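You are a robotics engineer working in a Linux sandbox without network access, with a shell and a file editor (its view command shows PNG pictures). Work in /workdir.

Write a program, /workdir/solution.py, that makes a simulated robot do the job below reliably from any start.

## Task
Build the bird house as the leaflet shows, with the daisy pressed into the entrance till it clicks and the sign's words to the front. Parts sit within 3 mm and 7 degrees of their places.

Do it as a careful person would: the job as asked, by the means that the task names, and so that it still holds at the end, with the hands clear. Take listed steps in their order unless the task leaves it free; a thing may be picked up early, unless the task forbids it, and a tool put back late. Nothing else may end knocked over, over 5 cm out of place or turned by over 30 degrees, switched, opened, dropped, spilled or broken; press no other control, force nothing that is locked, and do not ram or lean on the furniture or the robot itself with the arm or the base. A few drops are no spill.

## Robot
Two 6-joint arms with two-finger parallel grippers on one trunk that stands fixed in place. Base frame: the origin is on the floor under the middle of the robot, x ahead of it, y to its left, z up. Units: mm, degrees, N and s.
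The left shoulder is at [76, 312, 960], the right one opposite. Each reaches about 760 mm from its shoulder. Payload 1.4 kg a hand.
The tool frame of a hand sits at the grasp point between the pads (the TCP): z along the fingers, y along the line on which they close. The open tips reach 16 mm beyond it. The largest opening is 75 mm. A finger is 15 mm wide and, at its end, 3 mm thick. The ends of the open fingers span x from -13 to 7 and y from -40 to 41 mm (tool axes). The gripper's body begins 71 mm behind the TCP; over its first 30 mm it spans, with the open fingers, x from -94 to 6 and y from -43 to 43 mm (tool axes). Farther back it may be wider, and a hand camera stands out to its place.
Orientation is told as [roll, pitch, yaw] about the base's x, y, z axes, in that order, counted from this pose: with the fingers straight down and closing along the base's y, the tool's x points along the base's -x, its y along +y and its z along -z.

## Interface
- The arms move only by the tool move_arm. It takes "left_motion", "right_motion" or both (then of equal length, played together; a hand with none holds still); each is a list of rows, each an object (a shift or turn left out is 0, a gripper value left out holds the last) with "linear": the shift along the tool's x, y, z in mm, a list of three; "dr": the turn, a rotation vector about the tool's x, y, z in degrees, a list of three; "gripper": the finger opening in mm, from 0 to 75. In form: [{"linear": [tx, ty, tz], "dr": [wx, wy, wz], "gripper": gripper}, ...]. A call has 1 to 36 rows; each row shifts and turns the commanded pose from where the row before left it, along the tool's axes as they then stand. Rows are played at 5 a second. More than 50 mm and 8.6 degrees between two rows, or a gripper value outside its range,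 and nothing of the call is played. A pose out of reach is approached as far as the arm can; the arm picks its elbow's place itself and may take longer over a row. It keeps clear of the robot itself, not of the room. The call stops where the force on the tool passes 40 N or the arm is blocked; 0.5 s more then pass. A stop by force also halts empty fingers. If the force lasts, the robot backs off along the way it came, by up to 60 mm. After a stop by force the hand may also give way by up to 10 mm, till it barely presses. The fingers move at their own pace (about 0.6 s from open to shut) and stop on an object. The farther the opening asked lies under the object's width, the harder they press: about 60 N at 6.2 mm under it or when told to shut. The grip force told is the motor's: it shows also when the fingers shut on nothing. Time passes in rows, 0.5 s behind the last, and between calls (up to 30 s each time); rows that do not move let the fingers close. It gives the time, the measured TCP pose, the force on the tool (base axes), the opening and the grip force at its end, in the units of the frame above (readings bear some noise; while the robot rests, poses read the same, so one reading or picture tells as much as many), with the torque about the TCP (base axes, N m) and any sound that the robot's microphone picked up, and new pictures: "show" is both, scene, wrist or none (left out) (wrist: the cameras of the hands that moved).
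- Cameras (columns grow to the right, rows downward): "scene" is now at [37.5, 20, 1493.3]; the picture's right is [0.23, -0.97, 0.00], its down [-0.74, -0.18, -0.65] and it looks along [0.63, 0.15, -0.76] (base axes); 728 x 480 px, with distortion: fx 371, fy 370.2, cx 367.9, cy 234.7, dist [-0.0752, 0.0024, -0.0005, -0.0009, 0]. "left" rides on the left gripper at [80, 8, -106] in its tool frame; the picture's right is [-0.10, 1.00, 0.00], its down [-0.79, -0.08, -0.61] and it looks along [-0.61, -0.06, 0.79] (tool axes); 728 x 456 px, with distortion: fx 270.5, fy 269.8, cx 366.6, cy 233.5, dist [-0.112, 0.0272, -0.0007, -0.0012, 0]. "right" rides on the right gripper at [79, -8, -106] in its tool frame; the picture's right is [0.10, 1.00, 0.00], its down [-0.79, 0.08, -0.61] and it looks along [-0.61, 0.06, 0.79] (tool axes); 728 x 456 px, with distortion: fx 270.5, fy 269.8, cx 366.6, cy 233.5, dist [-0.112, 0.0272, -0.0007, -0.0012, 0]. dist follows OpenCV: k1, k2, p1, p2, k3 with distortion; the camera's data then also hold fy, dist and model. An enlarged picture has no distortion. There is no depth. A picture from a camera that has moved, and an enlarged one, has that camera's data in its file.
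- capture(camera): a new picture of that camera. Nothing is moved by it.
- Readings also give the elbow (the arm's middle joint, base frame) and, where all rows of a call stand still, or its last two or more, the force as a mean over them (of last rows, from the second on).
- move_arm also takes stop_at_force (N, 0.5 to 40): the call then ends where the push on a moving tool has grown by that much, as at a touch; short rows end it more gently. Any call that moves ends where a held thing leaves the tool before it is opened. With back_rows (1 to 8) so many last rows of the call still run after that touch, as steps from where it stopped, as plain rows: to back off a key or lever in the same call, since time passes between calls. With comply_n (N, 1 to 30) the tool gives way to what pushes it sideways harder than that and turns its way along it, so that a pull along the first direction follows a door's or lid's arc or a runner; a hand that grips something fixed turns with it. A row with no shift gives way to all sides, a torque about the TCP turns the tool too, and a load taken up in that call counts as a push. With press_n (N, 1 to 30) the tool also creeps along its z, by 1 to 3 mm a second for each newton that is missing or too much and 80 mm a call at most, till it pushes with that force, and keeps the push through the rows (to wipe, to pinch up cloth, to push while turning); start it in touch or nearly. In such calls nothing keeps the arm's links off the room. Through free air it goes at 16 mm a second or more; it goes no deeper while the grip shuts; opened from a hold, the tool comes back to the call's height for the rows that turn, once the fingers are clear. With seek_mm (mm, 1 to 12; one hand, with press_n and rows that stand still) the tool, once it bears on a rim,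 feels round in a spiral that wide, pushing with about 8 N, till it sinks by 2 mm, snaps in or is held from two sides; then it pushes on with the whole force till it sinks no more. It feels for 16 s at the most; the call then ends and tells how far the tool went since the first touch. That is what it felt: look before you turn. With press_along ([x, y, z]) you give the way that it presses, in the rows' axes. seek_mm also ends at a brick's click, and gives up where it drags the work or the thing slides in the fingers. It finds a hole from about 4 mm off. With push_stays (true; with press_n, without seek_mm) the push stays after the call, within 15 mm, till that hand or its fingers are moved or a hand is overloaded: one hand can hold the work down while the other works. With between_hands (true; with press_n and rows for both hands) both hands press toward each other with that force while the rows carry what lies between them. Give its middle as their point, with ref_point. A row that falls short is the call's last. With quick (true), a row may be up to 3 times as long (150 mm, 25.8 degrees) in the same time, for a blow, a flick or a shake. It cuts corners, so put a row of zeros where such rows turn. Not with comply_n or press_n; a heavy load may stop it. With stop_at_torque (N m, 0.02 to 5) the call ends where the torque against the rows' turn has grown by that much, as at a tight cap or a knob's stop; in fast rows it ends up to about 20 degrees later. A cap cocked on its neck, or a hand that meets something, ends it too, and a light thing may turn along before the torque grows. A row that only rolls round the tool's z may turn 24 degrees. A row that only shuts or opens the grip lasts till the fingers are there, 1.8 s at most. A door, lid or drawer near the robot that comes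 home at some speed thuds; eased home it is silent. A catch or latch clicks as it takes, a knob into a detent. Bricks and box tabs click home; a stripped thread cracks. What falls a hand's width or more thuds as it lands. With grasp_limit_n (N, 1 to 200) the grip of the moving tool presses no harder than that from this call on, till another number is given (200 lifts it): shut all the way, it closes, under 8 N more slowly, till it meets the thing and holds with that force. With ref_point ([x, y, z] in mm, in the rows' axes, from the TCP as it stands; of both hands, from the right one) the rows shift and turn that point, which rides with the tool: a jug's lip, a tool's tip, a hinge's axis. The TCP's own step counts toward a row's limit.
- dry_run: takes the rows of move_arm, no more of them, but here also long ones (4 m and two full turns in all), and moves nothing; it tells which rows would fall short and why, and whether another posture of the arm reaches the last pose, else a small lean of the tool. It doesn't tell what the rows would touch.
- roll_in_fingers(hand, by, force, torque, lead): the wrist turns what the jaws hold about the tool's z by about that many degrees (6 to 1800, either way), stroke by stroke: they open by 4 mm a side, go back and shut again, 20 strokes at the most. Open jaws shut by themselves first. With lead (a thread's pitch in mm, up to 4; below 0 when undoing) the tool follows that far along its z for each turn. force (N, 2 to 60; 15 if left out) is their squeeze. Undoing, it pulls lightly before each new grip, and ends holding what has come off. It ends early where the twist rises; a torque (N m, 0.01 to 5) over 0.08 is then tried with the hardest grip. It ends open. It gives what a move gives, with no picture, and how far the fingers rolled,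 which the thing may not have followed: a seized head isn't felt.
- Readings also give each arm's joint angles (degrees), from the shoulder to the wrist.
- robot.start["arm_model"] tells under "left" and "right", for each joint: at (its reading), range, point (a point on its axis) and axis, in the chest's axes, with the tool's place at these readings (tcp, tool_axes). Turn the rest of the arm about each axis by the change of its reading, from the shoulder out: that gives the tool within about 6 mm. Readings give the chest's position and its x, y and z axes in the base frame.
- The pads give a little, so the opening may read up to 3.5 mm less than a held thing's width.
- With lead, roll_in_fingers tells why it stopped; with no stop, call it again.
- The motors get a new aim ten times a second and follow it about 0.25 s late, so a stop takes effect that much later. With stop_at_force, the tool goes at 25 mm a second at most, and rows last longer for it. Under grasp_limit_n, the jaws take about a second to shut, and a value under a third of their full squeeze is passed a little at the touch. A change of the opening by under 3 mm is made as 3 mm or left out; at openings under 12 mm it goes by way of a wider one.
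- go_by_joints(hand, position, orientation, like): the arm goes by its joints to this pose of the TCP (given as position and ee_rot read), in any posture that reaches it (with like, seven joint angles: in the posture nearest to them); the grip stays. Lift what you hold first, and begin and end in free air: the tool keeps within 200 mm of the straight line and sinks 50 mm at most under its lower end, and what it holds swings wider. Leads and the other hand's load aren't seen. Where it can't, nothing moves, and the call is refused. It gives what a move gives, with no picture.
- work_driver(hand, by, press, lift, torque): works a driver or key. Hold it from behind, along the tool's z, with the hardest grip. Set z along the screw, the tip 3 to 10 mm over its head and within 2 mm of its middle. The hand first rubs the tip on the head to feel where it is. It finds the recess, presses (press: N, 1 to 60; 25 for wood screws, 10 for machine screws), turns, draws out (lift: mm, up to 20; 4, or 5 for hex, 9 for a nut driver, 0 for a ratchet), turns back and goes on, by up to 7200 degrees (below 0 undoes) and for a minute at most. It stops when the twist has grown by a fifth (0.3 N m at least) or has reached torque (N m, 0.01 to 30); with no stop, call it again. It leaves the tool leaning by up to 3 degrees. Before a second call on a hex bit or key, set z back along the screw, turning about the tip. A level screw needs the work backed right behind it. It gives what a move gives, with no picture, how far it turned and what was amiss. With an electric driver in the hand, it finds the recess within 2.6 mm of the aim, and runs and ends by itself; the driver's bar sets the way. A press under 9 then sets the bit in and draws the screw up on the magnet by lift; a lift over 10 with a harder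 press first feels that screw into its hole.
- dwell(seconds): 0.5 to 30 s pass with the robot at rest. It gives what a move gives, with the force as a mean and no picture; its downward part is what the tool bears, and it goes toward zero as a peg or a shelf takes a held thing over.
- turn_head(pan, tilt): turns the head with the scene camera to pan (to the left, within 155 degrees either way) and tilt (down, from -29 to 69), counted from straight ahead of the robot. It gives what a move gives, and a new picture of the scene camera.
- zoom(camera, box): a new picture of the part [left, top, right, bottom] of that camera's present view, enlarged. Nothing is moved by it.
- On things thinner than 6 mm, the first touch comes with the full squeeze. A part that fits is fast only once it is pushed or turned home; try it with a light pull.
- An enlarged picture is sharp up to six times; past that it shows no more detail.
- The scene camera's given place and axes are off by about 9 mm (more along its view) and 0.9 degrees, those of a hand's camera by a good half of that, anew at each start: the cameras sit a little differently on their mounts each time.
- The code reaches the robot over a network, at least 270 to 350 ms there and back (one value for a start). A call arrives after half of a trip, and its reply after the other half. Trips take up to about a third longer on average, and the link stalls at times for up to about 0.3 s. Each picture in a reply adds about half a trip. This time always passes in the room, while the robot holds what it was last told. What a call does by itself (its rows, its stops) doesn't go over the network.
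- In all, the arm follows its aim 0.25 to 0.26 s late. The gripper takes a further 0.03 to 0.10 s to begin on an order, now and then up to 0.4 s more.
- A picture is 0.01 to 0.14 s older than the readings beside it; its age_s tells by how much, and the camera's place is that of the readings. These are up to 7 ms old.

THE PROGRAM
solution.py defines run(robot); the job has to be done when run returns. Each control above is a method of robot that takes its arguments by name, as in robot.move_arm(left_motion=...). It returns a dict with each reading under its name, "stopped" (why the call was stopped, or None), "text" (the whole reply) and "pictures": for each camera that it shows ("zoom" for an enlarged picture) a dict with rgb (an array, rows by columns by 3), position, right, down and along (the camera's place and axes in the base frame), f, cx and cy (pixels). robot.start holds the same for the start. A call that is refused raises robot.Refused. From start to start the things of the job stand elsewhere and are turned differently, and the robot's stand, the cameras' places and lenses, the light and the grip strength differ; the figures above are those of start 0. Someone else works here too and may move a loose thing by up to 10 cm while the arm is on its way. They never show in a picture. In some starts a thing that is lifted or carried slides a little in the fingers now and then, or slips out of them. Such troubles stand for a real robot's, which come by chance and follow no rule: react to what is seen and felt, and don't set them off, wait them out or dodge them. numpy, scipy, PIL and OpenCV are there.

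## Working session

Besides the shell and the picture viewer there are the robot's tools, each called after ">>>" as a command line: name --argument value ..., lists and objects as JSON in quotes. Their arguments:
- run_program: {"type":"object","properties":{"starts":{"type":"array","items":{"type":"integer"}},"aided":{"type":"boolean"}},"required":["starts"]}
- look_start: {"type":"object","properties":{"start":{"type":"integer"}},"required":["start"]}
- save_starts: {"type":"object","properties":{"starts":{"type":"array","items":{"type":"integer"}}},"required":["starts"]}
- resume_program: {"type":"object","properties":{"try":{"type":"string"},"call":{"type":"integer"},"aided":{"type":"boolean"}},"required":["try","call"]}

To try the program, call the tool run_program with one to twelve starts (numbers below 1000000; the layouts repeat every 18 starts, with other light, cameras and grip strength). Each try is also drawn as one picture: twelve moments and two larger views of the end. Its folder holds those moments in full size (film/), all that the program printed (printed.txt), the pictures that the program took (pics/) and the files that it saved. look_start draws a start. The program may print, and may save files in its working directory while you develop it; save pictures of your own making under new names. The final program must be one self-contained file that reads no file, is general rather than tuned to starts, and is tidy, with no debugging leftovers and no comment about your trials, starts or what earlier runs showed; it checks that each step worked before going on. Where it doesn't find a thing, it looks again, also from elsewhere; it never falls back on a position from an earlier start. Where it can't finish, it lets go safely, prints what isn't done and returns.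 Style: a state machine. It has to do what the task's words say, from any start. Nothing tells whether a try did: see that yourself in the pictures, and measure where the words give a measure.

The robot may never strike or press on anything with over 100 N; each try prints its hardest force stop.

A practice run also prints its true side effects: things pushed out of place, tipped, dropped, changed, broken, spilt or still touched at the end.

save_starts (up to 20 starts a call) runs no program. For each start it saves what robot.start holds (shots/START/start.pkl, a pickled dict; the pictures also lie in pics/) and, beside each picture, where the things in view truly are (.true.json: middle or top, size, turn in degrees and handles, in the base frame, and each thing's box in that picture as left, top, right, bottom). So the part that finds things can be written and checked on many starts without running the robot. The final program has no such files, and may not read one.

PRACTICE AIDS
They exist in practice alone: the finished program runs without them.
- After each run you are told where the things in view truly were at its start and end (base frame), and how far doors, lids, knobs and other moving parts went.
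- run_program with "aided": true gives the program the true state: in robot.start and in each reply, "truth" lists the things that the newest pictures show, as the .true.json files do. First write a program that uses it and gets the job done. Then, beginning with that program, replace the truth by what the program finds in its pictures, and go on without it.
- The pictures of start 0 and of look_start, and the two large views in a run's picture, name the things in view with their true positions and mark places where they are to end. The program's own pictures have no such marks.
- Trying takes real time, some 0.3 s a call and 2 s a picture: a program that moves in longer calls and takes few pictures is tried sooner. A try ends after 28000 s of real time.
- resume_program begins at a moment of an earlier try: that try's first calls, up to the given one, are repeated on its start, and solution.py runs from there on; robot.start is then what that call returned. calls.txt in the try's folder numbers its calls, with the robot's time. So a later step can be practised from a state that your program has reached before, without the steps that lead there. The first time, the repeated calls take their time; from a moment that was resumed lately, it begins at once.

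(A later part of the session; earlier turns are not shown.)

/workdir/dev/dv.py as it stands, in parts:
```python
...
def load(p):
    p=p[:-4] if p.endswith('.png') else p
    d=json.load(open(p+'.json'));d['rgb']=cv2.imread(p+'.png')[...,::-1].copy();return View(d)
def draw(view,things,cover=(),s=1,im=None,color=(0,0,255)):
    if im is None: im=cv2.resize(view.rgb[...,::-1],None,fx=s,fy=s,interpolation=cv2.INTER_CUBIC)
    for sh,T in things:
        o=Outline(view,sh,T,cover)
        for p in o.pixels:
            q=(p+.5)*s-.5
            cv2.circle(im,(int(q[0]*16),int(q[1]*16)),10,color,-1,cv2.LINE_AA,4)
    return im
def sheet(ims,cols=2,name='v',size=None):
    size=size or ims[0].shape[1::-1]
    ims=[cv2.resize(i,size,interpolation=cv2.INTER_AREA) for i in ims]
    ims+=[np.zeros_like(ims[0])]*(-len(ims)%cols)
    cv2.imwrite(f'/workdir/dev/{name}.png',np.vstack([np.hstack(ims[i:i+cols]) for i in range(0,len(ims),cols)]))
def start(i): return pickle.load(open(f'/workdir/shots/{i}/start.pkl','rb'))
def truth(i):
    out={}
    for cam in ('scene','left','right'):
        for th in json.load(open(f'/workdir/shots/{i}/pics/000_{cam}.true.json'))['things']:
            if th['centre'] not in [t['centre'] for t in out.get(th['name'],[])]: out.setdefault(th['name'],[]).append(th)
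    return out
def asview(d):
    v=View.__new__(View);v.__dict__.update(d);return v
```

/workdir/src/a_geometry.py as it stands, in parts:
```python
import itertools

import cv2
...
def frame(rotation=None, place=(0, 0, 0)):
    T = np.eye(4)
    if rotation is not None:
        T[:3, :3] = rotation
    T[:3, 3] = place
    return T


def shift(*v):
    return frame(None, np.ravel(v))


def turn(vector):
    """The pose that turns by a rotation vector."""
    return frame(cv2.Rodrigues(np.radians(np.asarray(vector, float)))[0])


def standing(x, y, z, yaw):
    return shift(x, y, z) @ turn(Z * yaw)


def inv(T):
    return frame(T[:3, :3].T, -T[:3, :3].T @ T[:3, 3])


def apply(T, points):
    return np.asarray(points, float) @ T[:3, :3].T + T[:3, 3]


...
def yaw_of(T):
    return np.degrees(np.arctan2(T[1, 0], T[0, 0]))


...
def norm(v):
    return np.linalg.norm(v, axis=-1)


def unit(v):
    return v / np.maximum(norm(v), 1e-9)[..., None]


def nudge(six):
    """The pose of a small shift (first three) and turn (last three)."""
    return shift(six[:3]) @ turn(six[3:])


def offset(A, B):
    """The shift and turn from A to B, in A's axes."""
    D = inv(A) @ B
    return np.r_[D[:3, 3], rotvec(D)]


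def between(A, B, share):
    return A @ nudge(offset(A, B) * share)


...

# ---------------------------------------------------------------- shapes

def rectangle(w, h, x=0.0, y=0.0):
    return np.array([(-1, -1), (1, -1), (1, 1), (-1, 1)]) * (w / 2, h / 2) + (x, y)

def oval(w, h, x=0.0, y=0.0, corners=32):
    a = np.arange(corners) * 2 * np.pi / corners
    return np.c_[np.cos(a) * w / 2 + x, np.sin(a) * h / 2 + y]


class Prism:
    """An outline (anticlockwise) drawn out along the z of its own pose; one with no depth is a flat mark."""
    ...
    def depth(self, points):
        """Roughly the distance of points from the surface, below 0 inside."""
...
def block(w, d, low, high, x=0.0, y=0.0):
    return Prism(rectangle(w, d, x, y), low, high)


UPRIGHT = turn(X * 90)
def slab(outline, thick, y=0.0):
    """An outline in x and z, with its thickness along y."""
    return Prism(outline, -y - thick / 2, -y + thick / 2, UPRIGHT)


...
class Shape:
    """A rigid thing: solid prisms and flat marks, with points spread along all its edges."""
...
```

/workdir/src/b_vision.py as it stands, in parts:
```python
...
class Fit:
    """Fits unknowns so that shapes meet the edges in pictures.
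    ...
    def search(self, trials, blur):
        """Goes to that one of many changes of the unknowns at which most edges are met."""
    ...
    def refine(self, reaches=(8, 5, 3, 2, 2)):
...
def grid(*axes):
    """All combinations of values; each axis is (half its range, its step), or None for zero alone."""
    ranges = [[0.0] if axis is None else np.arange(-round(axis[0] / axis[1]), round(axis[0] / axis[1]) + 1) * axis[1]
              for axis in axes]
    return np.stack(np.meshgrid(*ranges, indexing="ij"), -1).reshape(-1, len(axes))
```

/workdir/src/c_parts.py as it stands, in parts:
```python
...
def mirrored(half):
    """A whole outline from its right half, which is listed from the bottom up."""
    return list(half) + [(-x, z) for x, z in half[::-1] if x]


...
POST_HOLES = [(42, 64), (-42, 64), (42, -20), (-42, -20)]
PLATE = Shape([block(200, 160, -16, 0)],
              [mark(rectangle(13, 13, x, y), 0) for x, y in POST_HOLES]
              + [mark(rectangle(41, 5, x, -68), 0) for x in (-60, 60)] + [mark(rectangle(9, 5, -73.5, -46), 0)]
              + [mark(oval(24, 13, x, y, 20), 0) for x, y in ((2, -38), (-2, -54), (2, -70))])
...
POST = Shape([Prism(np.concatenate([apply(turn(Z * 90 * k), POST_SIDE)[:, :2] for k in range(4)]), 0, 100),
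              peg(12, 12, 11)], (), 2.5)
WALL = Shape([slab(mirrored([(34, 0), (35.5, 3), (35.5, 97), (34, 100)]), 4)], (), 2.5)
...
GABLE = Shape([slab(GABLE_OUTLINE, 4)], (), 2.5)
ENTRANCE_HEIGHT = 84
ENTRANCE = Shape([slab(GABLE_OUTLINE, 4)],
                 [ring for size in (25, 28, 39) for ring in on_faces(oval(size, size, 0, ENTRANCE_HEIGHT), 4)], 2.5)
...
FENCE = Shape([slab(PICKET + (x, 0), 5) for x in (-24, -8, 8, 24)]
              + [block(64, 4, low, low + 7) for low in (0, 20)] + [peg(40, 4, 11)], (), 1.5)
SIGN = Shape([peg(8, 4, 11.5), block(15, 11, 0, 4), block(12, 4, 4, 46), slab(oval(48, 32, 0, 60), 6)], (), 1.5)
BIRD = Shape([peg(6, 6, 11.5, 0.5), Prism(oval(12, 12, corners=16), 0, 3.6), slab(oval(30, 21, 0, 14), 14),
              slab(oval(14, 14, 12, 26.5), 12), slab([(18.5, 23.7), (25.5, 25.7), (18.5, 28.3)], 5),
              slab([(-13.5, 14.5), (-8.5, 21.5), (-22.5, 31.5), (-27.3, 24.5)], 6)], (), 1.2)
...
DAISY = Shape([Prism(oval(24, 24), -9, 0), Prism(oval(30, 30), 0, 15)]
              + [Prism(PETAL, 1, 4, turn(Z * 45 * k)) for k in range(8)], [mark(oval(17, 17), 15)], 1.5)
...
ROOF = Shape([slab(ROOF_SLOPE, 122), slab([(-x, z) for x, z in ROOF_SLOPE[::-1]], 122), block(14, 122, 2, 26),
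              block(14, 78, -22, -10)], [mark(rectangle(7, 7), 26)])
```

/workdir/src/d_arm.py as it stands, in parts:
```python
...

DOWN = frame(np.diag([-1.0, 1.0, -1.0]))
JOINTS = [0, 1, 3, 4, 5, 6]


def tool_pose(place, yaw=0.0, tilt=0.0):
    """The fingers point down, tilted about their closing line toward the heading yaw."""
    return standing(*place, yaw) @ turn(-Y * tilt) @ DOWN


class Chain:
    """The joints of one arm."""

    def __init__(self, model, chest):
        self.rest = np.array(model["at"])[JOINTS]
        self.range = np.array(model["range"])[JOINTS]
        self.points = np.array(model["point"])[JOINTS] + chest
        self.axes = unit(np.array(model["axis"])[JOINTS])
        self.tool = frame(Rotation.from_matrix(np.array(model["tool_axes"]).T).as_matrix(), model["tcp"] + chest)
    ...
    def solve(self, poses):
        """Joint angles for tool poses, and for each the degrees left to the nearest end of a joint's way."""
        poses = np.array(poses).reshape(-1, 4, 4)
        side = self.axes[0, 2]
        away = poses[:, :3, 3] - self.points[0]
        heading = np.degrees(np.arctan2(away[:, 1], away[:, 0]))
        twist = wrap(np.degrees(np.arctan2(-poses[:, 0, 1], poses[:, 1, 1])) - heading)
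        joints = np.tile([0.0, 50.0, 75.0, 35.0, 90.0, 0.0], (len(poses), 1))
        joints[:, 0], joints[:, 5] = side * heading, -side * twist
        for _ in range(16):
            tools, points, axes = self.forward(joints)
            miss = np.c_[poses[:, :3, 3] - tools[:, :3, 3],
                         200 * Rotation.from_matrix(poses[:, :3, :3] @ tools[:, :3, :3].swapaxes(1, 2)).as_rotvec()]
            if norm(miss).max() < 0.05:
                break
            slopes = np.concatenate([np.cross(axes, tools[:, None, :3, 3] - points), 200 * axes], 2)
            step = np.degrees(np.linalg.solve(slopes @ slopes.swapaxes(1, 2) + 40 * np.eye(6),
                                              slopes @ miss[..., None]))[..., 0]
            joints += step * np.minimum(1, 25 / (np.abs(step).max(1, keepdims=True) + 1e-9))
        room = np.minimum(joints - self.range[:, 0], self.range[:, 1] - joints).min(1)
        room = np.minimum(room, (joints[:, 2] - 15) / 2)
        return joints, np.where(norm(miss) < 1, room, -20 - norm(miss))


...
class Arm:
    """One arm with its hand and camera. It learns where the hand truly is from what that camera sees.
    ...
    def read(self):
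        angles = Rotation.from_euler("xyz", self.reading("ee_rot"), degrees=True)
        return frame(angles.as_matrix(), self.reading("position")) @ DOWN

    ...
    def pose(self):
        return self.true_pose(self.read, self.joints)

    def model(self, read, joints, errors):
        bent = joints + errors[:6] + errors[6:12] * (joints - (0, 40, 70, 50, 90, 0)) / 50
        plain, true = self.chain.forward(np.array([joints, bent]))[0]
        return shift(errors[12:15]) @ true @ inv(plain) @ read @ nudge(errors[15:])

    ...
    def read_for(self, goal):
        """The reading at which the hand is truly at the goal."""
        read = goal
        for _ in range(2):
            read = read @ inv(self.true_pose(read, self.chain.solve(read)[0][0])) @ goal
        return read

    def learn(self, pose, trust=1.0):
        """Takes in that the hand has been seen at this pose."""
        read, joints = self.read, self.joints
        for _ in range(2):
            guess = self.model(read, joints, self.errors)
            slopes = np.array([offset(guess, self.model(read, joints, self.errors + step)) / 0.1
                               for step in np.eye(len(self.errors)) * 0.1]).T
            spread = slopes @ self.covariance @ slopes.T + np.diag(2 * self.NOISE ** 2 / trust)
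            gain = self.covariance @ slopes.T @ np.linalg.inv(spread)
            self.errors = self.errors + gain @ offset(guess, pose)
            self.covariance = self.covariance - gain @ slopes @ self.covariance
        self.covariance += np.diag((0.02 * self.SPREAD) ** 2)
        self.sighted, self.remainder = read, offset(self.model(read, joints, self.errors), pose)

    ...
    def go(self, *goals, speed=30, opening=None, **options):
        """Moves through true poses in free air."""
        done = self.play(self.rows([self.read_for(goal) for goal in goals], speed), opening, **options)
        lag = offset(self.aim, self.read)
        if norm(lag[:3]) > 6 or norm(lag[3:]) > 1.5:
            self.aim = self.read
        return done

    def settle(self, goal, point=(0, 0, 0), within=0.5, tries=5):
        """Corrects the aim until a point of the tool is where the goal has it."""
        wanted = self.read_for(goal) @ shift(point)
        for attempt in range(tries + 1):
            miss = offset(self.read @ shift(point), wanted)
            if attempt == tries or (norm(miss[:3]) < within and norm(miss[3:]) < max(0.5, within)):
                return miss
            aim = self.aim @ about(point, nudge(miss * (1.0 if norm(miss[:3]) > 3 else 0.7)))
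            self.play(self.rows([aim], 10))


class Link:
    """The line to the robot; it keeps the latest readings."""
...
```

View /workdir/dev/v.png

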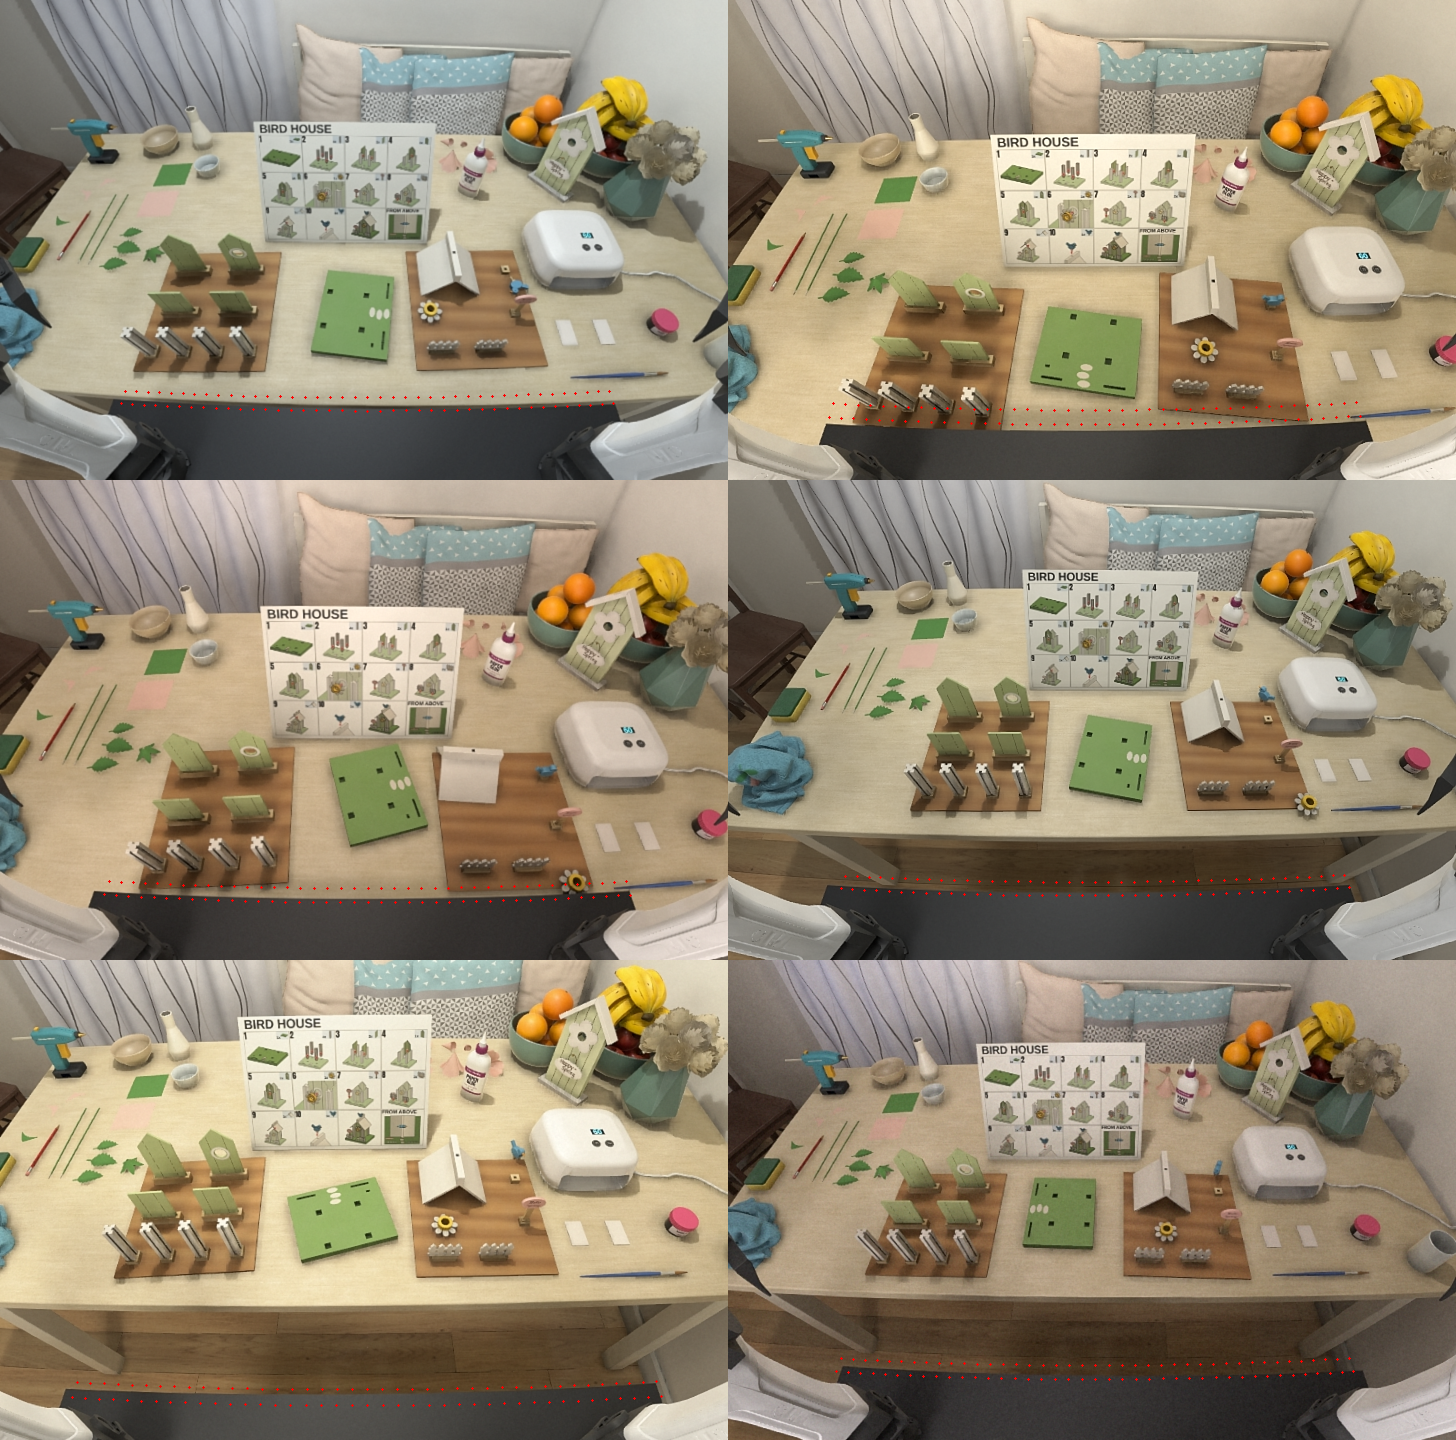

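```bash
cd /workdir && python3 - <<'E'
s=open('src/c_parts.py').read()
s+='''
BOARD = Shape([block(280, 300, -6, 0)], (), 6)
TABLE_TOP, BOARD_TOP, PLATE_TOP = 750.0, 756.0, 766.0


def hull(*solids):
    return Shape(solids, (), 9)


def grasps(point, closing, width, depth=6.0, cost=0.0, turns=(0, 180)):
    """Ways for the hand to hold a point of a part, at all tilts; closing is the heading of the closing line."""
    return [Grasp(tool_pose(point, closing - 90 + flip, tilt) @ shift(0, 0, -depth), width, cost)
            for flip in turns for tilt in range(-140, 141, 10)]


Grasp = collections.namedtuple("Grasp", "hand width cost")


class Kind:
    """A kind of part: its look, its rough solid, its likeness to itself, how to hold it and how deep it goes in."""

    def __init__(self, name, shape, solid, twins, sink, holds):
        self.name, self.shape, self.solid, self.sink, self.grasps = name, shape, solid, sink, holds
        self.twins = [turn(Z * 360 * k / twins) for k in range(twins)]
        self.low, self.high = shape.points[:, 2].min(), shape.points[:, 2].max()
        self.balls = np.c_[solid.points, np.zeros(len(solid.points))]


GABLE_SOLID = hull(slab(mirrored([(35.5, 0), (35.5, 119), (0, 154)]), 4))
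GABLE_GRASPS = (grasps((0, 0, 126), 90, 4) + grasps((0, 0, 112), 90, 4, cost=0.2)
                + grasps((0, 0, 113), 0, 71, 9, 1.5) + grasps((0, 0, 104), 0, 71, 6, 2.5))
A_POST = Kind("post", POST, hull(block(20, 20, 0, 100), block(12, 12, -11, 0)), 4, 11,
              grasps((0, 0, 80), 90, 20, 3, turns=(0,)))
A_WALL = Kind("side wall", WALL, hull(block(71, 4, 0, 100)), 2, 100,
              grasps((0, 0, 82), 90, 4, turns=(0,)) + grasps((0, 0, 90), 0, 71, 6, 2.5, (0,)))
A_GABLE = Kind("plain gable", GABLE, GABLE_SOLID, 2, 100, GABLE_GRASPS)
AN_ENTRANCE = Kind("entrance gable", ENTRANCE, GABLE_SOLID, 1, 100, GABLE_GRASPS)
A_DAISY = Kind("daisy", DAISY, hull(Prism(oval(24, 24, corners=8), -9, 0), Prism(oval(55, 55, corners=12), 1, 4),
                                    Prism(oval(30, 30, corners=24), 0, 15)), 8, 9,
               [g for closing in (0, 15, 30) for g in grasps((0, 0, 11.5), closing, 30, 12, turns=(0,))])
A_SIGN = Kind("sign", SIGN, hull(block(8, 4, -11.5, 0), block(15, 11, 0, 4), block(12, 4, 4, 46),
                                 slab(oval(48, 32, 0, 60, 12), 6)), 1, 11.5,
              grasps((0, 0, 60), 90, 6) + grasps((0, 0, 60), 0, 48, 5, 0.5))
A_FENCE = Kind("fence", FENCE, hull(block(64, 5, 0, 27), block(58, 5, 27, 40), block(40, 4, -11, 0)), 2, 11,
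               grasps((0, 0, 24), 90, 5, turns=(0,)) + grasps((0, 0, 22), 0, 64, 5, 0.3, (0,)))
A_ROOF = Kind("roof", ROOF, hull(*ROOF.solids), 2, 22, grasps((0, 0, 13), 0, 14, 11, turns=(0,)))
A_BIRD = Kind("bird", BIRD, hull(block(6, 6, -11.5, 0), block(12, 12, 0, 4), slab(oval(30, 21, 0, 14, 8), 14),
                                 block(14, 12, 20, 33.5, 12), block(52, 6, 22, 30, -1)), 1, 11.5,
              grasps((0, 0, 15), 90, 14, 8) + grasps((-0.9, 0, 25), 0, 52.8, 7, 1.0))

# The leaflet's steps: each part and its place on the plate.
STEPS = ([(A_POST, shift(x, y, 0)) for x, y in POST_HOLES]
         + [(A_WALL, standing(x, 22, 0, 90)) for x in (42, -42)]
         + [(A_GABLE, shift(0, 64, 0)), (AN_ENTRANCE, shift(0, -20, 0)),
            (A_DAISY, shift(0, -22, ENTRANCE_HEIGHT) @ UPRIGHT), (A_SIGN, shift(-73.5, -46, 0)),
            (A_FENCE, shift(-60, -68, 0)), (A_FENCE, shift(60, -68, 0)),
            (A_ROOF, shift(0, 22, 154)), (A_BIRD, shift(0, 22, 180))])

# The holders on the two boards: the part that each carries, its place, and its width, depth and height.
HOLDERS = {"left": [(A_POST, (x, -110, 12), (24, 24, 12)) for x in (105, 35, -35, -105)]
           + [(A_WALL, (x, -20, 0), (84, 16, 20)) for x in (65, -65)]
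           + [(A_GABLE, (-65, 90, 0), (84, 16, 20)), (AN_ENTRANCE, (65, 90, 0), (84, 16, 20))],
           "right": [(A_SIGN, (95, -30, 12), (20, 16, 12)), (A_BIRD, (100, 85, 12), (18, 18, 12))]
           + [(A_FENCE, (x, -110, 12), (52, 16, 12)) for x in (-85, 15)]}
BOARDS = {side: Shape(BOARD.solids + [block(w, d, 0, h, x, y) for _, (x, y, _), (w, d, h) in holders], (), 5)
          for side, holders in HOLDERS.items()}
'''
open('src/c_parts.py','w').write(s)
g=open('src/a_geometry.py').read()
g=g.replace("import itertools\n","import collections\nimport itertools\n")
g=g.replace('''

# ---------------------------------------------------------------- shapes
''','''

DOWN = frame(np.diag([-1.0, 1.0, -1.0]))


def tool_pose(place, yaw=0.0, tilt=0.0):
    """The fingers point down, tilted about their closing line toward the heading yaw."""
    return standing(*place, yaw) @ turn(-Y * tilt) @ DOWN


# ---------------------------------------------------------------- shapes
''')
open('src/a_geometry.py','w').write(g)
d=open('src/d_arm.py').read()
a=d.index('DOWN = ');b=d.index('class Chain')
d=d[:a]+"JOINTS = [0, 1, 3, 4, 5, 6]\n\n\n"+d[b:]
open('src/d_arm.py','w').write(d)
E
cat > dev/t1.py <<'E'
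exec(open('/workdir/dev/dv.py').read())
# calibrate each scene picture on the true plate + parts, then overlay boards, leaflet and lamp
ims=[]
for i in (3,7,8,2):
    L=pickle.load(open(f'runs/009_start{i}/log.pkl','rb'));v=asview(L[0][0]);T=truth(i)
    b=np.array([t['centre'] for t in L[0][1] if t['name']=='art brush'][0]);b[2]=750
    t=T['lawn plate'][0];P=standing(*t['centre'][:2],766,t['yaw'])
    t=T['entrance gable'][0];BL=standing(*t['centre'][:2],756,t['yaw'])@shift(-65,-90,0)
    t=T['garden sign'][0];BR=standing(*t['centre'][:2],756,t['yaw'])@shift(-95,30,0)
    C=v.pose.copy();items=[(v,sh,lambda x,Q=Q:C@inv(nudge(x))@inv(C)@Q) for sh,Q in ((PLATE,P),(BOARD,BL),(BOARD,BR))]
    f=Fit(items,[6,6,9,.7,.7,.7]).search(grid((25,2),(25,2),None,None,None,None),1.4).refine((6,4,3,2,2));print(f.value,f.support,f.doubt)
    v.pose=C@nudge(f.value)
    mid=(BL[:3,3]+BR[:3,3])/2;print(mid-b,BL[:3,3]-b,BR[:3,3]-b)
    leaf=Shape([Prism([(200,0),(420,0),(305,285)],-205,205,UPRIGHT)]);lamp=Shape([block(230,230,0,110,130,-590)])
    im=draw(v,[(leaf,shift(b+(150,585,0))),(lamp,shift(b+(150,585,0)))],s=1.3)
    if i==3:
        for k in (1,3):
            z=asview(L[k][0]);z.pose=v.pose;ims.append(draw(z,[(BOARDS['left'],BL),(BOARDS['right'],BR)],s=1.3))
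    ims.append(im)
sheet(ims,2,'v')
E
python3 dev/t1.py
```

```text
[-2.41 -8.94  1.84  0.33  0.15  0.13] 0.8859746045764623 [1.22 2.32 0.72 0.17 0.08 0.05]
[150.04 608.72   6.  ] [139.32 896.1    6.  ] [160.77 321.34   6.  ]
[ 4.89  4.63 11.1  -0.17  0.46 -0.38] 0.9123204686494308 [1.27 2.22 0.55 0.15 0.08 0.04]
[153.44 590.21   6.  ] [151.88 885.42   6.  ] [155. 295.   6.]
[12.38  4.95 -5.29 -0.45  0.09  0.45] 0.8984180286953559 [1.36 1.99 0.54 0.13 0.08 0.04]
[158.34 596.78   6.  ] [161.69 898.56   6.  ] [155. 295.   6.]
[-3.12  1.02 -4.5   0.14 -0.7  -0.24] 0.8812853259855327 [1.68 2.31 0.67 0.15 0.1  0.04]
[142.65 590.95   6.  ] [141. 883.   6.] [144.3 298.9   6. ]
```

View /workdir/dev/v.png

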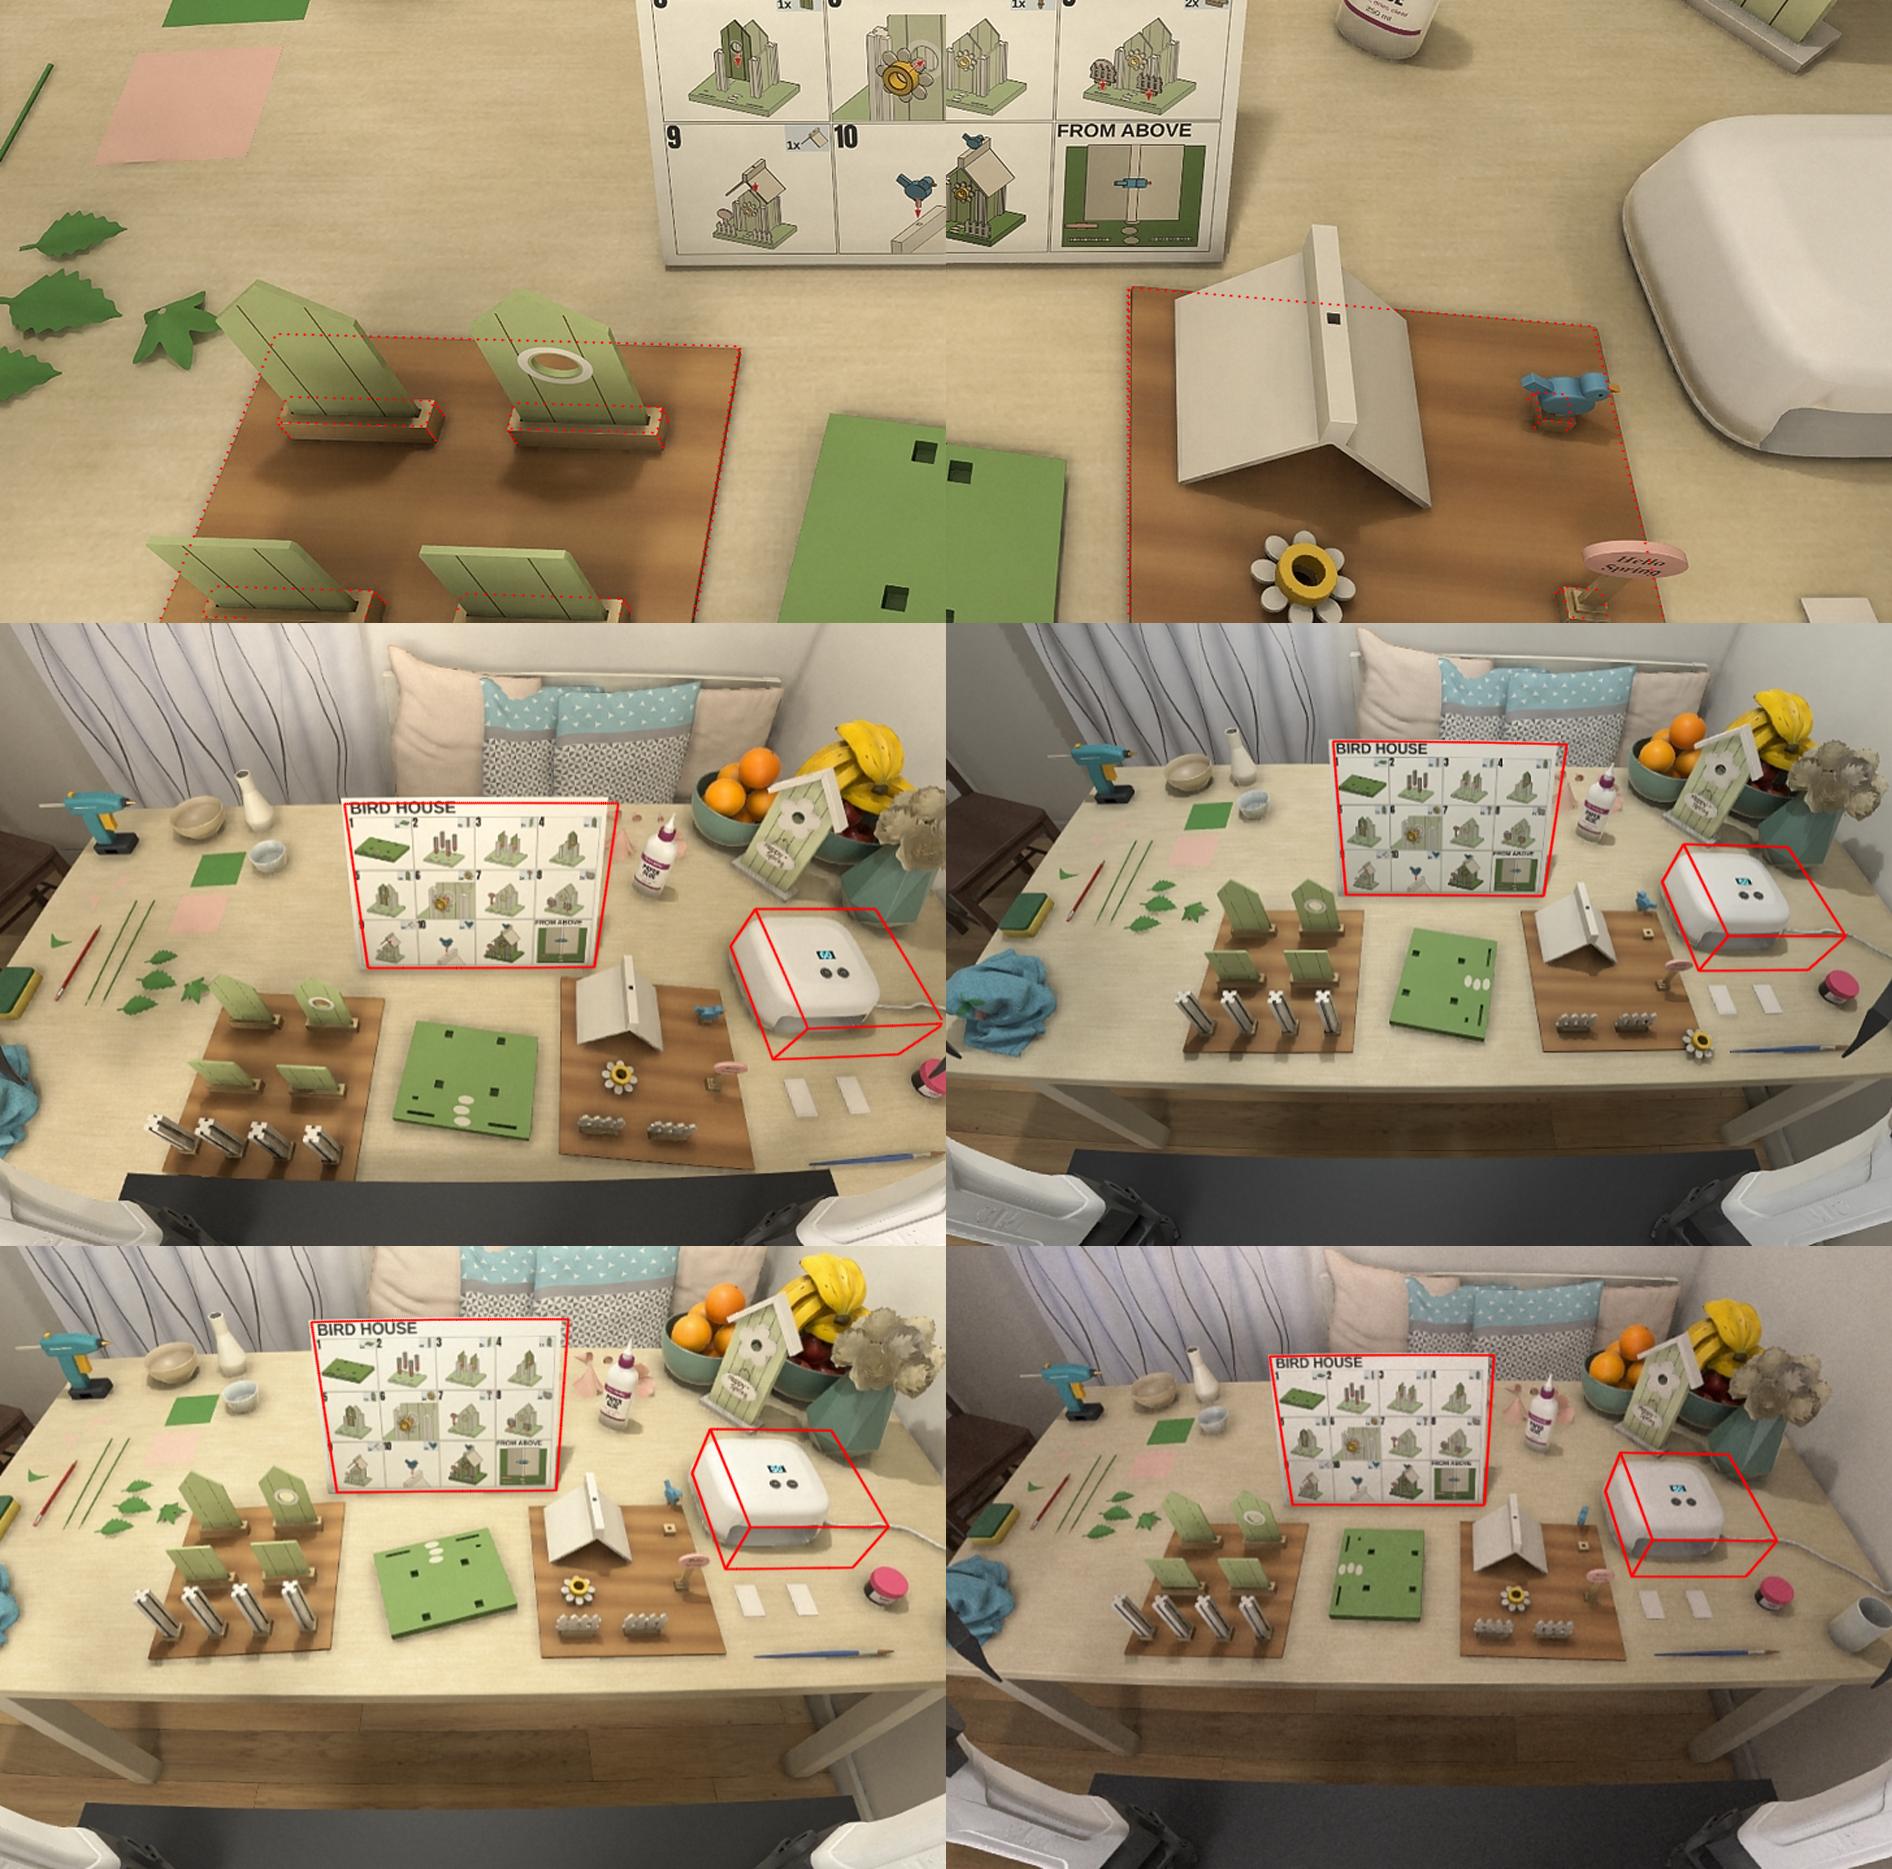

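```bash
cd /workdir && python3 - <<'E'
d=open('src/d_arm.py').read()
a=d.index('    def model(self');b=d.index('    def learn(self')
d=d[:a]+'''    def bent(self, joints, errors):
        return joints + errors[:6] + errors[6:12] * (joints - (0, 40, 70, 50, 90, 0)) / 50

    def model(self, read, joints, errors):
        plain, true = self.chain.forward(np.array([joints, self.bent(joints, errors)]))[0]
        return shift(errors[12:15]) @ true @ inv(plain) @ read @ nudge(errors[15:])

    def true_pose(self, read, joints):
        away = offset(self.sighted, read) / np.r_[[120] * 3, [30] * 3]
        return self.model(read, joints, self.errors) @ nudge(self.remainder * np.exp(-away @ away))

    def forward(self, joints):
        """True tool poses and joint places for rows of joint readings."""
        tools, points, _ = self.chain.forward(self.bent(joints, self.errors))
        return shift(self.errors[12:15]) @ tools @ nudge(self.errors[15:]), points + self.errors[12:15]

    def solve(self, goals):
        """Joint readings for true poses, and for each the degrees left to the nearest end of a joint's way."""
        joints, miss = self.chain.solve(shift(-self.errors[12:15]) @ np.array(goals) @ inv(nudge(self.errors[15:])))
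        joints = 2 * joints - self.bent(joints, self.errors)
        return joints, np.where(miss < 1, self.chain.room(joints), -20 - miss)

    def reads_for(self, goals):
        """The readings at which the hand is truly at the goals."""
        joints = self.solve(goals)[0]
        return [read @ inv(self.true_pose(read, q)) @ goal
                for goal, q, read in zip(goals, joints, self.chain.forward(joints)[0])]

'''+d[b:]
d=d.replace('''        """Joint angles for tool poses, and for each the degrees left to the nearest end of a joint's way."""
        poses = np.array(poses).reshape(-1, 4, 4)''','''        """Joint angles for tool poses, and how far each misses its pose."""
        poses = np.array(poses).reshape(-1, 4, 4)''')
d=d.replace('''        room = np.minimum(joints - self.range[:, 0], self.range[:, 1] - joints).min(1)
        room = np.minimum(room, (joints[:, 2] - 15) / 2)
        return joints, np.where(norm(miss) < 1, room, -20 - norm(miss))
''','''        return joints, norm(miss)

    def room(self, joints):
        room = np.minimum(joints - self.range[:, 0], self.range[:, 1] - joints).min(1)
        return np.minimum(room, (joints[:, 2] - 15) / 2)
''')
d=d.replace("self.rows([self.read_for(goal) for goal in goals], speed)","self.rows(self.reads_for(goals), speed)").replace("self.read_for(goal) @ shift(point)","self.reads_for([goal])[0] @ shift(point)")
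open('src/d_arm.py','w').write(d)
E
cat > src/e_plan.py <<'E'


# ---------------------------------------------------------------- planning clear moves

def finger_balls():
    """Small balls (x, y, z, radius) over both faces of the finger that closes from +y."""
    rows = []
    for z in (16, 12, 7, 1, -6, -14, -23, -33, -45, -57):
        back = np.interp(z, (-55, -33, 16), (-88, -52, -6))
        thick = np.interp(z, (-60, -46, -12, 16), (24, 22, 7.7, 2.5))
        margin = np.interp(z, (-50, 16), (3, 1))
        for x in np.linspace(back, 6, 3 + int((6 - back) / 14)):
            rows += [(x, 0, z, 1), (x, thick, z, margin)]
    return np.array(rows)


FINGER_BALLS = finger_balls()
BODY_BALLS = np.array([(x, y, z, 11) for x in np.linspace(-87, -1, 6) for y in np.linspace(-36, 36, 5)
                       for z in (-68, -94)]
                      + [(-44, 0, -120, 50), (-44, 0, -160, 55), (90, 0, -118, 28), (60, 0, -122, 16),
                         (30, 0, -125, 16)])
SURROUNDINGS = [(hull(block(2000, 2400, 700, TABLE_TOP, 800)), np.eye(4)),
                (hull(block(300, 830, 600, 900)), np.eye(4))]
SCENERY = hull(Prism([(190, TABLE_TOP), (420, TABLE_TOP), (300, 1040)], -220, 230, UPRIGHT),
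               block(220, 220, TABLE_TOP, 860, 130, -590), block(400, 900, TABLE_TOP, 1050, 540, -700))


def hand_balls(opening):
    finger = FINGER_BALLS + (0, opening / 2, 0, 0)
    return np.concatenate([finger, finger * (1, -1, 1, 1), BODY_BALLS])


def placed(balls, poses):
    """The balls at each of several poses."""
    poses = np.array(poses).reshape(-1, 4, 4)
    centres = balls[:, :3] @ poses[:, :3, :3].swapaxes(1, 2) + poses[:, None, :3, 3]
    return np.concatenate([centres, np.broadcast_to(balls[:, 3:], centres.shape[:2] + (1,))], 2)


def arm_balls(arm, joints, balls):
    """The hand's balls and those of the forearm, for rows of joint readings."""
    tools, points = arm.forward(np.reshape(joints, (-1, 6)))
    share = np.linspace(0, 1, 5)[:, None]
    forearm = points[:, 2:3] * (1 - share) + points[:, 3:4] * share
    return np.concatenate([placed(balls, tools), np.concatenate([forearm, np.full((len(tools), 5, 1), 52)], 2)], 1)


class Room:
    """What stands in the way: shapes at their poses, and the balls of the other arm."""

    FAR = 30.0

    def __init__(self, things, balls=None):
        self.solids, self.balls = [(solid, inv(pose)) for shape, pose in things for solid in shape.solids], balls

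    def gap(self, balls):
        """For each row of balls the least distance to anything."""
        flat = balls.reshape(-1, 4)
        gap = np.full(len(flat), self.FAR)
        reach = flat[:, 3:] + self.FAR
        for solid, back in self.solids:
            p = apply(solid.back @ back, flat[:, :3])
            near = (p + reach > (*solid.outline.min(0), solid.low)) & (p - reach < (*solid.outline.max(0), solid.high))
            near = np.flatnonzero(near.all(1))
            if len(near):
                gap[near] = np.minimum(gap[near], solid.depth(apply(back, flat[near, :3])) - flat[near, 3])
        if self.balls is not None:
            for ball in self.balls:
                gap = np.minimum(gap, norm(flat[:, :3] - ball[:3]) - flat[:, 3] - ball[3])
        return gap.reshape(balls.shape[:-1]).min(-1)


def route(arm, goal, room, balls, margin=14.0):
    """True poses that lead the hand clear to the goal, by way of raised postures where needed; or None."""
    (end,), (slack,) = arm.solve([goal])
    if slack < 0:
        return None
    ends = np.array([arm.joints, end])
    end_gaps, end_places = room.gap(arm_balls(arm, ends, balls)), arm.forward(ends)[0][:, :3, 3]
    legs = {}

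    def leg(a, b):
        if (a, b) not in legs:
            steps = int(np.abs(np.subtract(a, b) * (3, 3, 2, 1.5, 1.5, 1)).max() / 7) + 2
            joints = np.linspace(a, b, steps)
            away = norm(arm.forward(joints)[0][:, None, :3, 3] - end_places)
            needed = np.minimum(margin, (end_gaps - 1.5 + 0.15 * away).min(1))
            legs[a, b] = joints[1:] if (room.gap(arm_balls(arm, joints, balls)) >= needed).all() else None
        return legs[a, b]

    def raised(joints, lift, fold):
        joints = joints + (0, -lift - fold, fold, lift, 0, 0)
        return tuple(joints.clip(arm.chain.range[:, 0] + 5, arm.chain.range[:, 1] - 5) if lift else joints)

    lifts = [(0, 0)] + [(lift, fold) for lift in (4, 9, 15, 24, 35) for fold in (0, 18)]
    for first, second in sorted(itertools.product(lifts, lifts), key=np.sum):
        stations = [tuple(ends[0]), raised(ends[0], *first), raised(ends[1], *second), tuple(ends[1])]
        pairs = [(a, b) for a, b in zip(stations, stations[1:]) if a != b]
        if all(leg(*pair) is not None for pair in pairs[::2] + pairs[1::2]):
            return [pose for pair in pairs for pose in arm.forward(leg(*pair))[0]][:-1] + [goal]
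    return None


Way = collections.namedtuple("Way", "cost part back")


def opening_for(grasp, play=14):
    return min(75, grasp.width + play)


def backs(hand, length=45.0):
    """The shifts by which an open hand may leave a part: along its fingers, or more upward."""
    return [shift(unit(up * Z - hand[:3, 2]) * length) for up in (0, 1.5)]


def ways(arm, kind, grasps, pose, out, room, play):
    """For each grasp that works with the part at this pose, its best Way; out is the shift that frees the part."""
    options = [(k, pose @ twin) for k in range(len(grasps)) for twin in kind.twins
               if (pose @ twin @ grasps[k].hand)[2, 2] < -0.2]
    if not options:
        return {}
    hands = np.array([part @ grasps[k].hand for k, part in options])
    slack = arm.solve(hands)[1]
    options, hands = [o for o, s in zip(options, slack) if s > 3], hands[slack > 3]
    if not options:
        return {}
    stations = np.array([[hand, shift(out / 2) @ hand, shift(out) @ hand]
                         + [between(np.eye(4), back, share) @ hand for back in backs(hand) for share in (0.3, 0.6, 1)]
                         for hand in hands])
    joints, slack = arm.solve(stations.reshape(-1, 4, 4))
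    found = {}
    for (k, part), hand, joints, slack in zip(options, hands, joints.reshape(-1, 9, 6), slack.reshape(-1, 9)):
        if slack[:3].min() < 3:
            continue
        balls = hand_balls(opening_for(grasps[k], play))
        gap = room.gap(arm_balls(arm, joints, balls))
        own = Room([(kind.solid, part)]).gap(arm_balls(arm, joints[3:], balls))
        for n, back in enumerate(backs(hand)):
            used = [0, 1, 2, 3 + 3 * n, 4 + 3 * n, 5 + 3 * n]
            if slack[used].min() > 3 and gap[used].min() > 0.5 and own[3 * n:3 * n + 3].min() > 0:
                cost = 8 / slack[used].min() + 2 / (1 + gap[used].min()) + 0.1 * n
                if k not in found or cost < found[k].cost:
                    found[k] = Way(cost, part, back)
    return found


def fitting(kind):
    """The grasps at which the open hand doesn't touch the part itself."""
    own = Room([(kind.solid, np.eye(4))])
    return [g for g in kind.grasps if own.gap(placed(hand_balls(opening_for(g)), g.hand))[0] > 0]


Plan = collections.namedtuple("Plan", "cost arm grasp pick place")


def plans(arm, kind, pose, rise, goal, room):
    """The ways for an arm to take a part from its pose to its goal with one grasp, the best first."""
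    usable = fitting(kind)
    places = ways(arm, kind, usable, goal, goal[:3, 2] * (kind.sink + 18), room, 8)
    usable = [usable[k] for k in places]
    picks = ways(arm, kind, usable, pose, Z * rise, room, 14)
    found = []
    for k, place in enumerate(places.values()):
        if k in picks:
            hand = usable[k].hand
            tilt = np.degrees(np.arctan2(-hand[2, 0], -hand[2, 2]))
            cost = usable[k].cost + picks[k].cost + place.cost + (abs(tilt - kind.tilt) / 30) ** 1.5
            found.append(Plan(cost, arm, usable[k], picks[k], place))
    return sorted(found, key=lambda plan: plan.cost)
E
sed -i 's/def __init__(self, name, shape, solid, twins, sink, holds):/def __init__(self, name, shape, solid, twins, sink, holds, tilt=25):/; s/        self.twins = \[turn(Z \* 360/        self.tilt = tilt\n&/' src/c_parts.py
cat > dev/off.py <<'E'
exec(open('/workdir/dev/dv.py').read())
class FR:
    def __init__(s,i): s.start=start(i)
KN={'corner post':A_POST,'side wall':A_WALL,'plain gable':A_GABLE,'entrance gable':AN_ENTRANCE,'daisy ring':A_DAISY,'garden sign':A_SIGN,'picket fence':A_FENCE,'pitched roof':A_ROOF,'wooden bird':A_BIRD}
def true_pose(t):
    k=KN[t['name']]
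    if k is A_BIRD and t['tilt']>60: return standing(*t['centre'],t['yaw'])@turn(X*90)@shift(0.9,0,-11)
    T=standing(t['centre'][0],t['centre'][1],t['foot_top_z'][0]-k.low,t['yaw'])
    return T@shift(.9,0,0) if k is A_BIRD else T
def layout(i):
    T=truth(i);parts=[(KN[n],true_pose(t)) for n in KN for t in T.get(n,[])]
    t=T['lawn plate'][0];P=standing(*t['centre'][:2],766,t['yaw'])
    g=[p for k,p in parts if k is AN_ENTRANCE][0];BL=standing(g[0,3],g[1,3],756,yaw_of(g))@shift(-65,-90,0)
    s=[p for k,p in parts if k is A_SIGN]
    if s: BR=standing(s[0][0,3],s[0][1,3],756,yaw_of(s[0]))@shift(-95,30,0)
    else: BR=shift(0,-590,0)@BL
    for side,B in (('left',BL),('right',BR)):
        for k,p,_ in HOLDERS[side]:
            Q=B@shift(p)
            if k is not A_BIRD and not any(norm(q[:2,3]-Q[:2,3])<20 for _,q in parts): parts.append((k,Q))
    return P,BL,BR,parts
def arms(i):
    l=Link(FR(i));return {h:Arm(l,h) for h in ('left','right')}
def tiltof(g): return round(np.degrees(np.arctan2(-g.hand[2,0],-g.hand[2,2])))
def sim(i,P2,verbose=True,only=None):
    P,BL,BR,parts=layout(i);A=arms(i);mid=(BL[:3,3]+BR[:3,3])/2
    fixed=SURROUNDINGS+[(SCENERY,shift(mid[0],mid[1],0)),(BOARDS['left'],BL),(BOARDS['right'],BR),(PLATE,P2)];done=[];out=[]
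    for k,slot in STEPS:
        c=[n for n,(kk,_) in enumerate(parts) if kk is k]
        if not c: out.append((k.name,None));done.append((k.solid,P2@slot));continue
        _,Q=parts.pop(min(c,key=lambda n:abs(parts[n][1][1,3])))
        if only is None or k in only:
            room=Room(fixed+done+[(kk.solid,q) for kk,q in parts])
            h='left' if Q[1,3]>mid[1] else 'right'
            pl=plans(A[h],k,Q,35,P2@slot,room)
            out.append((k.name,pl[0] if pl else False))
        done.append((k.solid,P2@slot))
    return out
def brief(out): return ' '.join(n[:3]+('?' if p is None else ' XX' if p is False else f':{p.grasp.width:.0f}/{tiltof(p.grasp)}({p.cost:.1f})') for n,p in out)
E
cat > dev/t1.py <<'E'
exec(open('/workdir/dev/off.py').read())
for i in (0,3,8):
    P,BL,BR,parts=layout(i);mid=(BL[:3,3]+BR[:3,3])/2;print(i,mid)
    for yaw in (-90,-50):
        x=np.clip(430,mid[0]-60,mid[0]+60);t=time.time()
        print(yaw,x,brief(sim(i,standing(x,mid[1],766,yaw))),round(time.time()-t))
E
python3 dev/t1.py
```

```text
0 [485.31  45.78 756.  ]
-90 430.0 pos:20/30(0.7) pos:20/30(0.7) pos:20/20(0.6) pos:20/30(0.5) sid:4/30(1.1) sid:4/30(0.8) pla:71/30(2.9) ent:71/30(2.7) dai:30/-20(3.9) sig:48/50(2.4) fen:64/40(1.7) fen:5/40(1.5) roo:14/40(1.0) bir:53/40(2.2) 6
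-50 430.0 pos:20/30(0.7) pos:20/20(0.6) pos:20/30(0.6) pos:20/30(0.5) sid XX sid:4/30(1.0) pla:71/50(3.6) ent XX dai:30/-20(4.0) sig:6/10(1.5) fen:64/40(1.6) fen:64/40(1.6) roo:14/30(0.9) bir:53/40(2.0) 7
3 [340.04  18.72 756.  ]
-90 400.0445768627096 pos:20/30(0.9) pos:20/20(0.8) pos:20/20(0.8) pos:20/20(0.7) sid:4/30(1.0) sid:4/30(0.8) pla:71/30(2.7) ent:4/30(1.0) dai:30/-20(3.0) sig:6/10(1.5) fen XX fen:5/40(1.8) roo:14/30(0.7) bir:53/30(1.9) 6
-50 400.0445768627096 pos:20/20(0.8) pos:20/20(0.8) pos:20/20(0.8) pos:20/20(0.7) sid XX sid:4/30(1.2) pla:4/30(1.0) ent:4/30(0.9) dai:30/-20(3.1) sig:6/10(1.4) fen XX fen:5/-10(2.1) roo:14/30(0.6) bir:53/30(1.7) 7
8 [548.34  56.78 756.  ]
-90 488.34253234162384 pos:20/30(0.9) pos:20/30(0.7) pos:20/30(0.6) pos:20/30(0.6) sid:4/30(1.8) sid:4/30(1.1) pla:71/40(3.3) ent:71/40(3.0) dai:30/30(2.2) sig:48/50(2.4) fen:64/40(1.7) fen:64/40(1.4) roo:14/50(1.5) bir XX 5
-50 488.34253234162384 pos:20/30(0.8) pos:20/30(0.6) pos:20/30(0.6) pos:20/30(0.6) sid XX sid:4/30(1.4) pla:71/50(3.8) ent:71/60(5.3) dai:30/-20(2.9) sig:48/50(2.2) fen:64/40(1.6) fen:64/40(1.4) roo:14/40(1.2) bir XX 5
```

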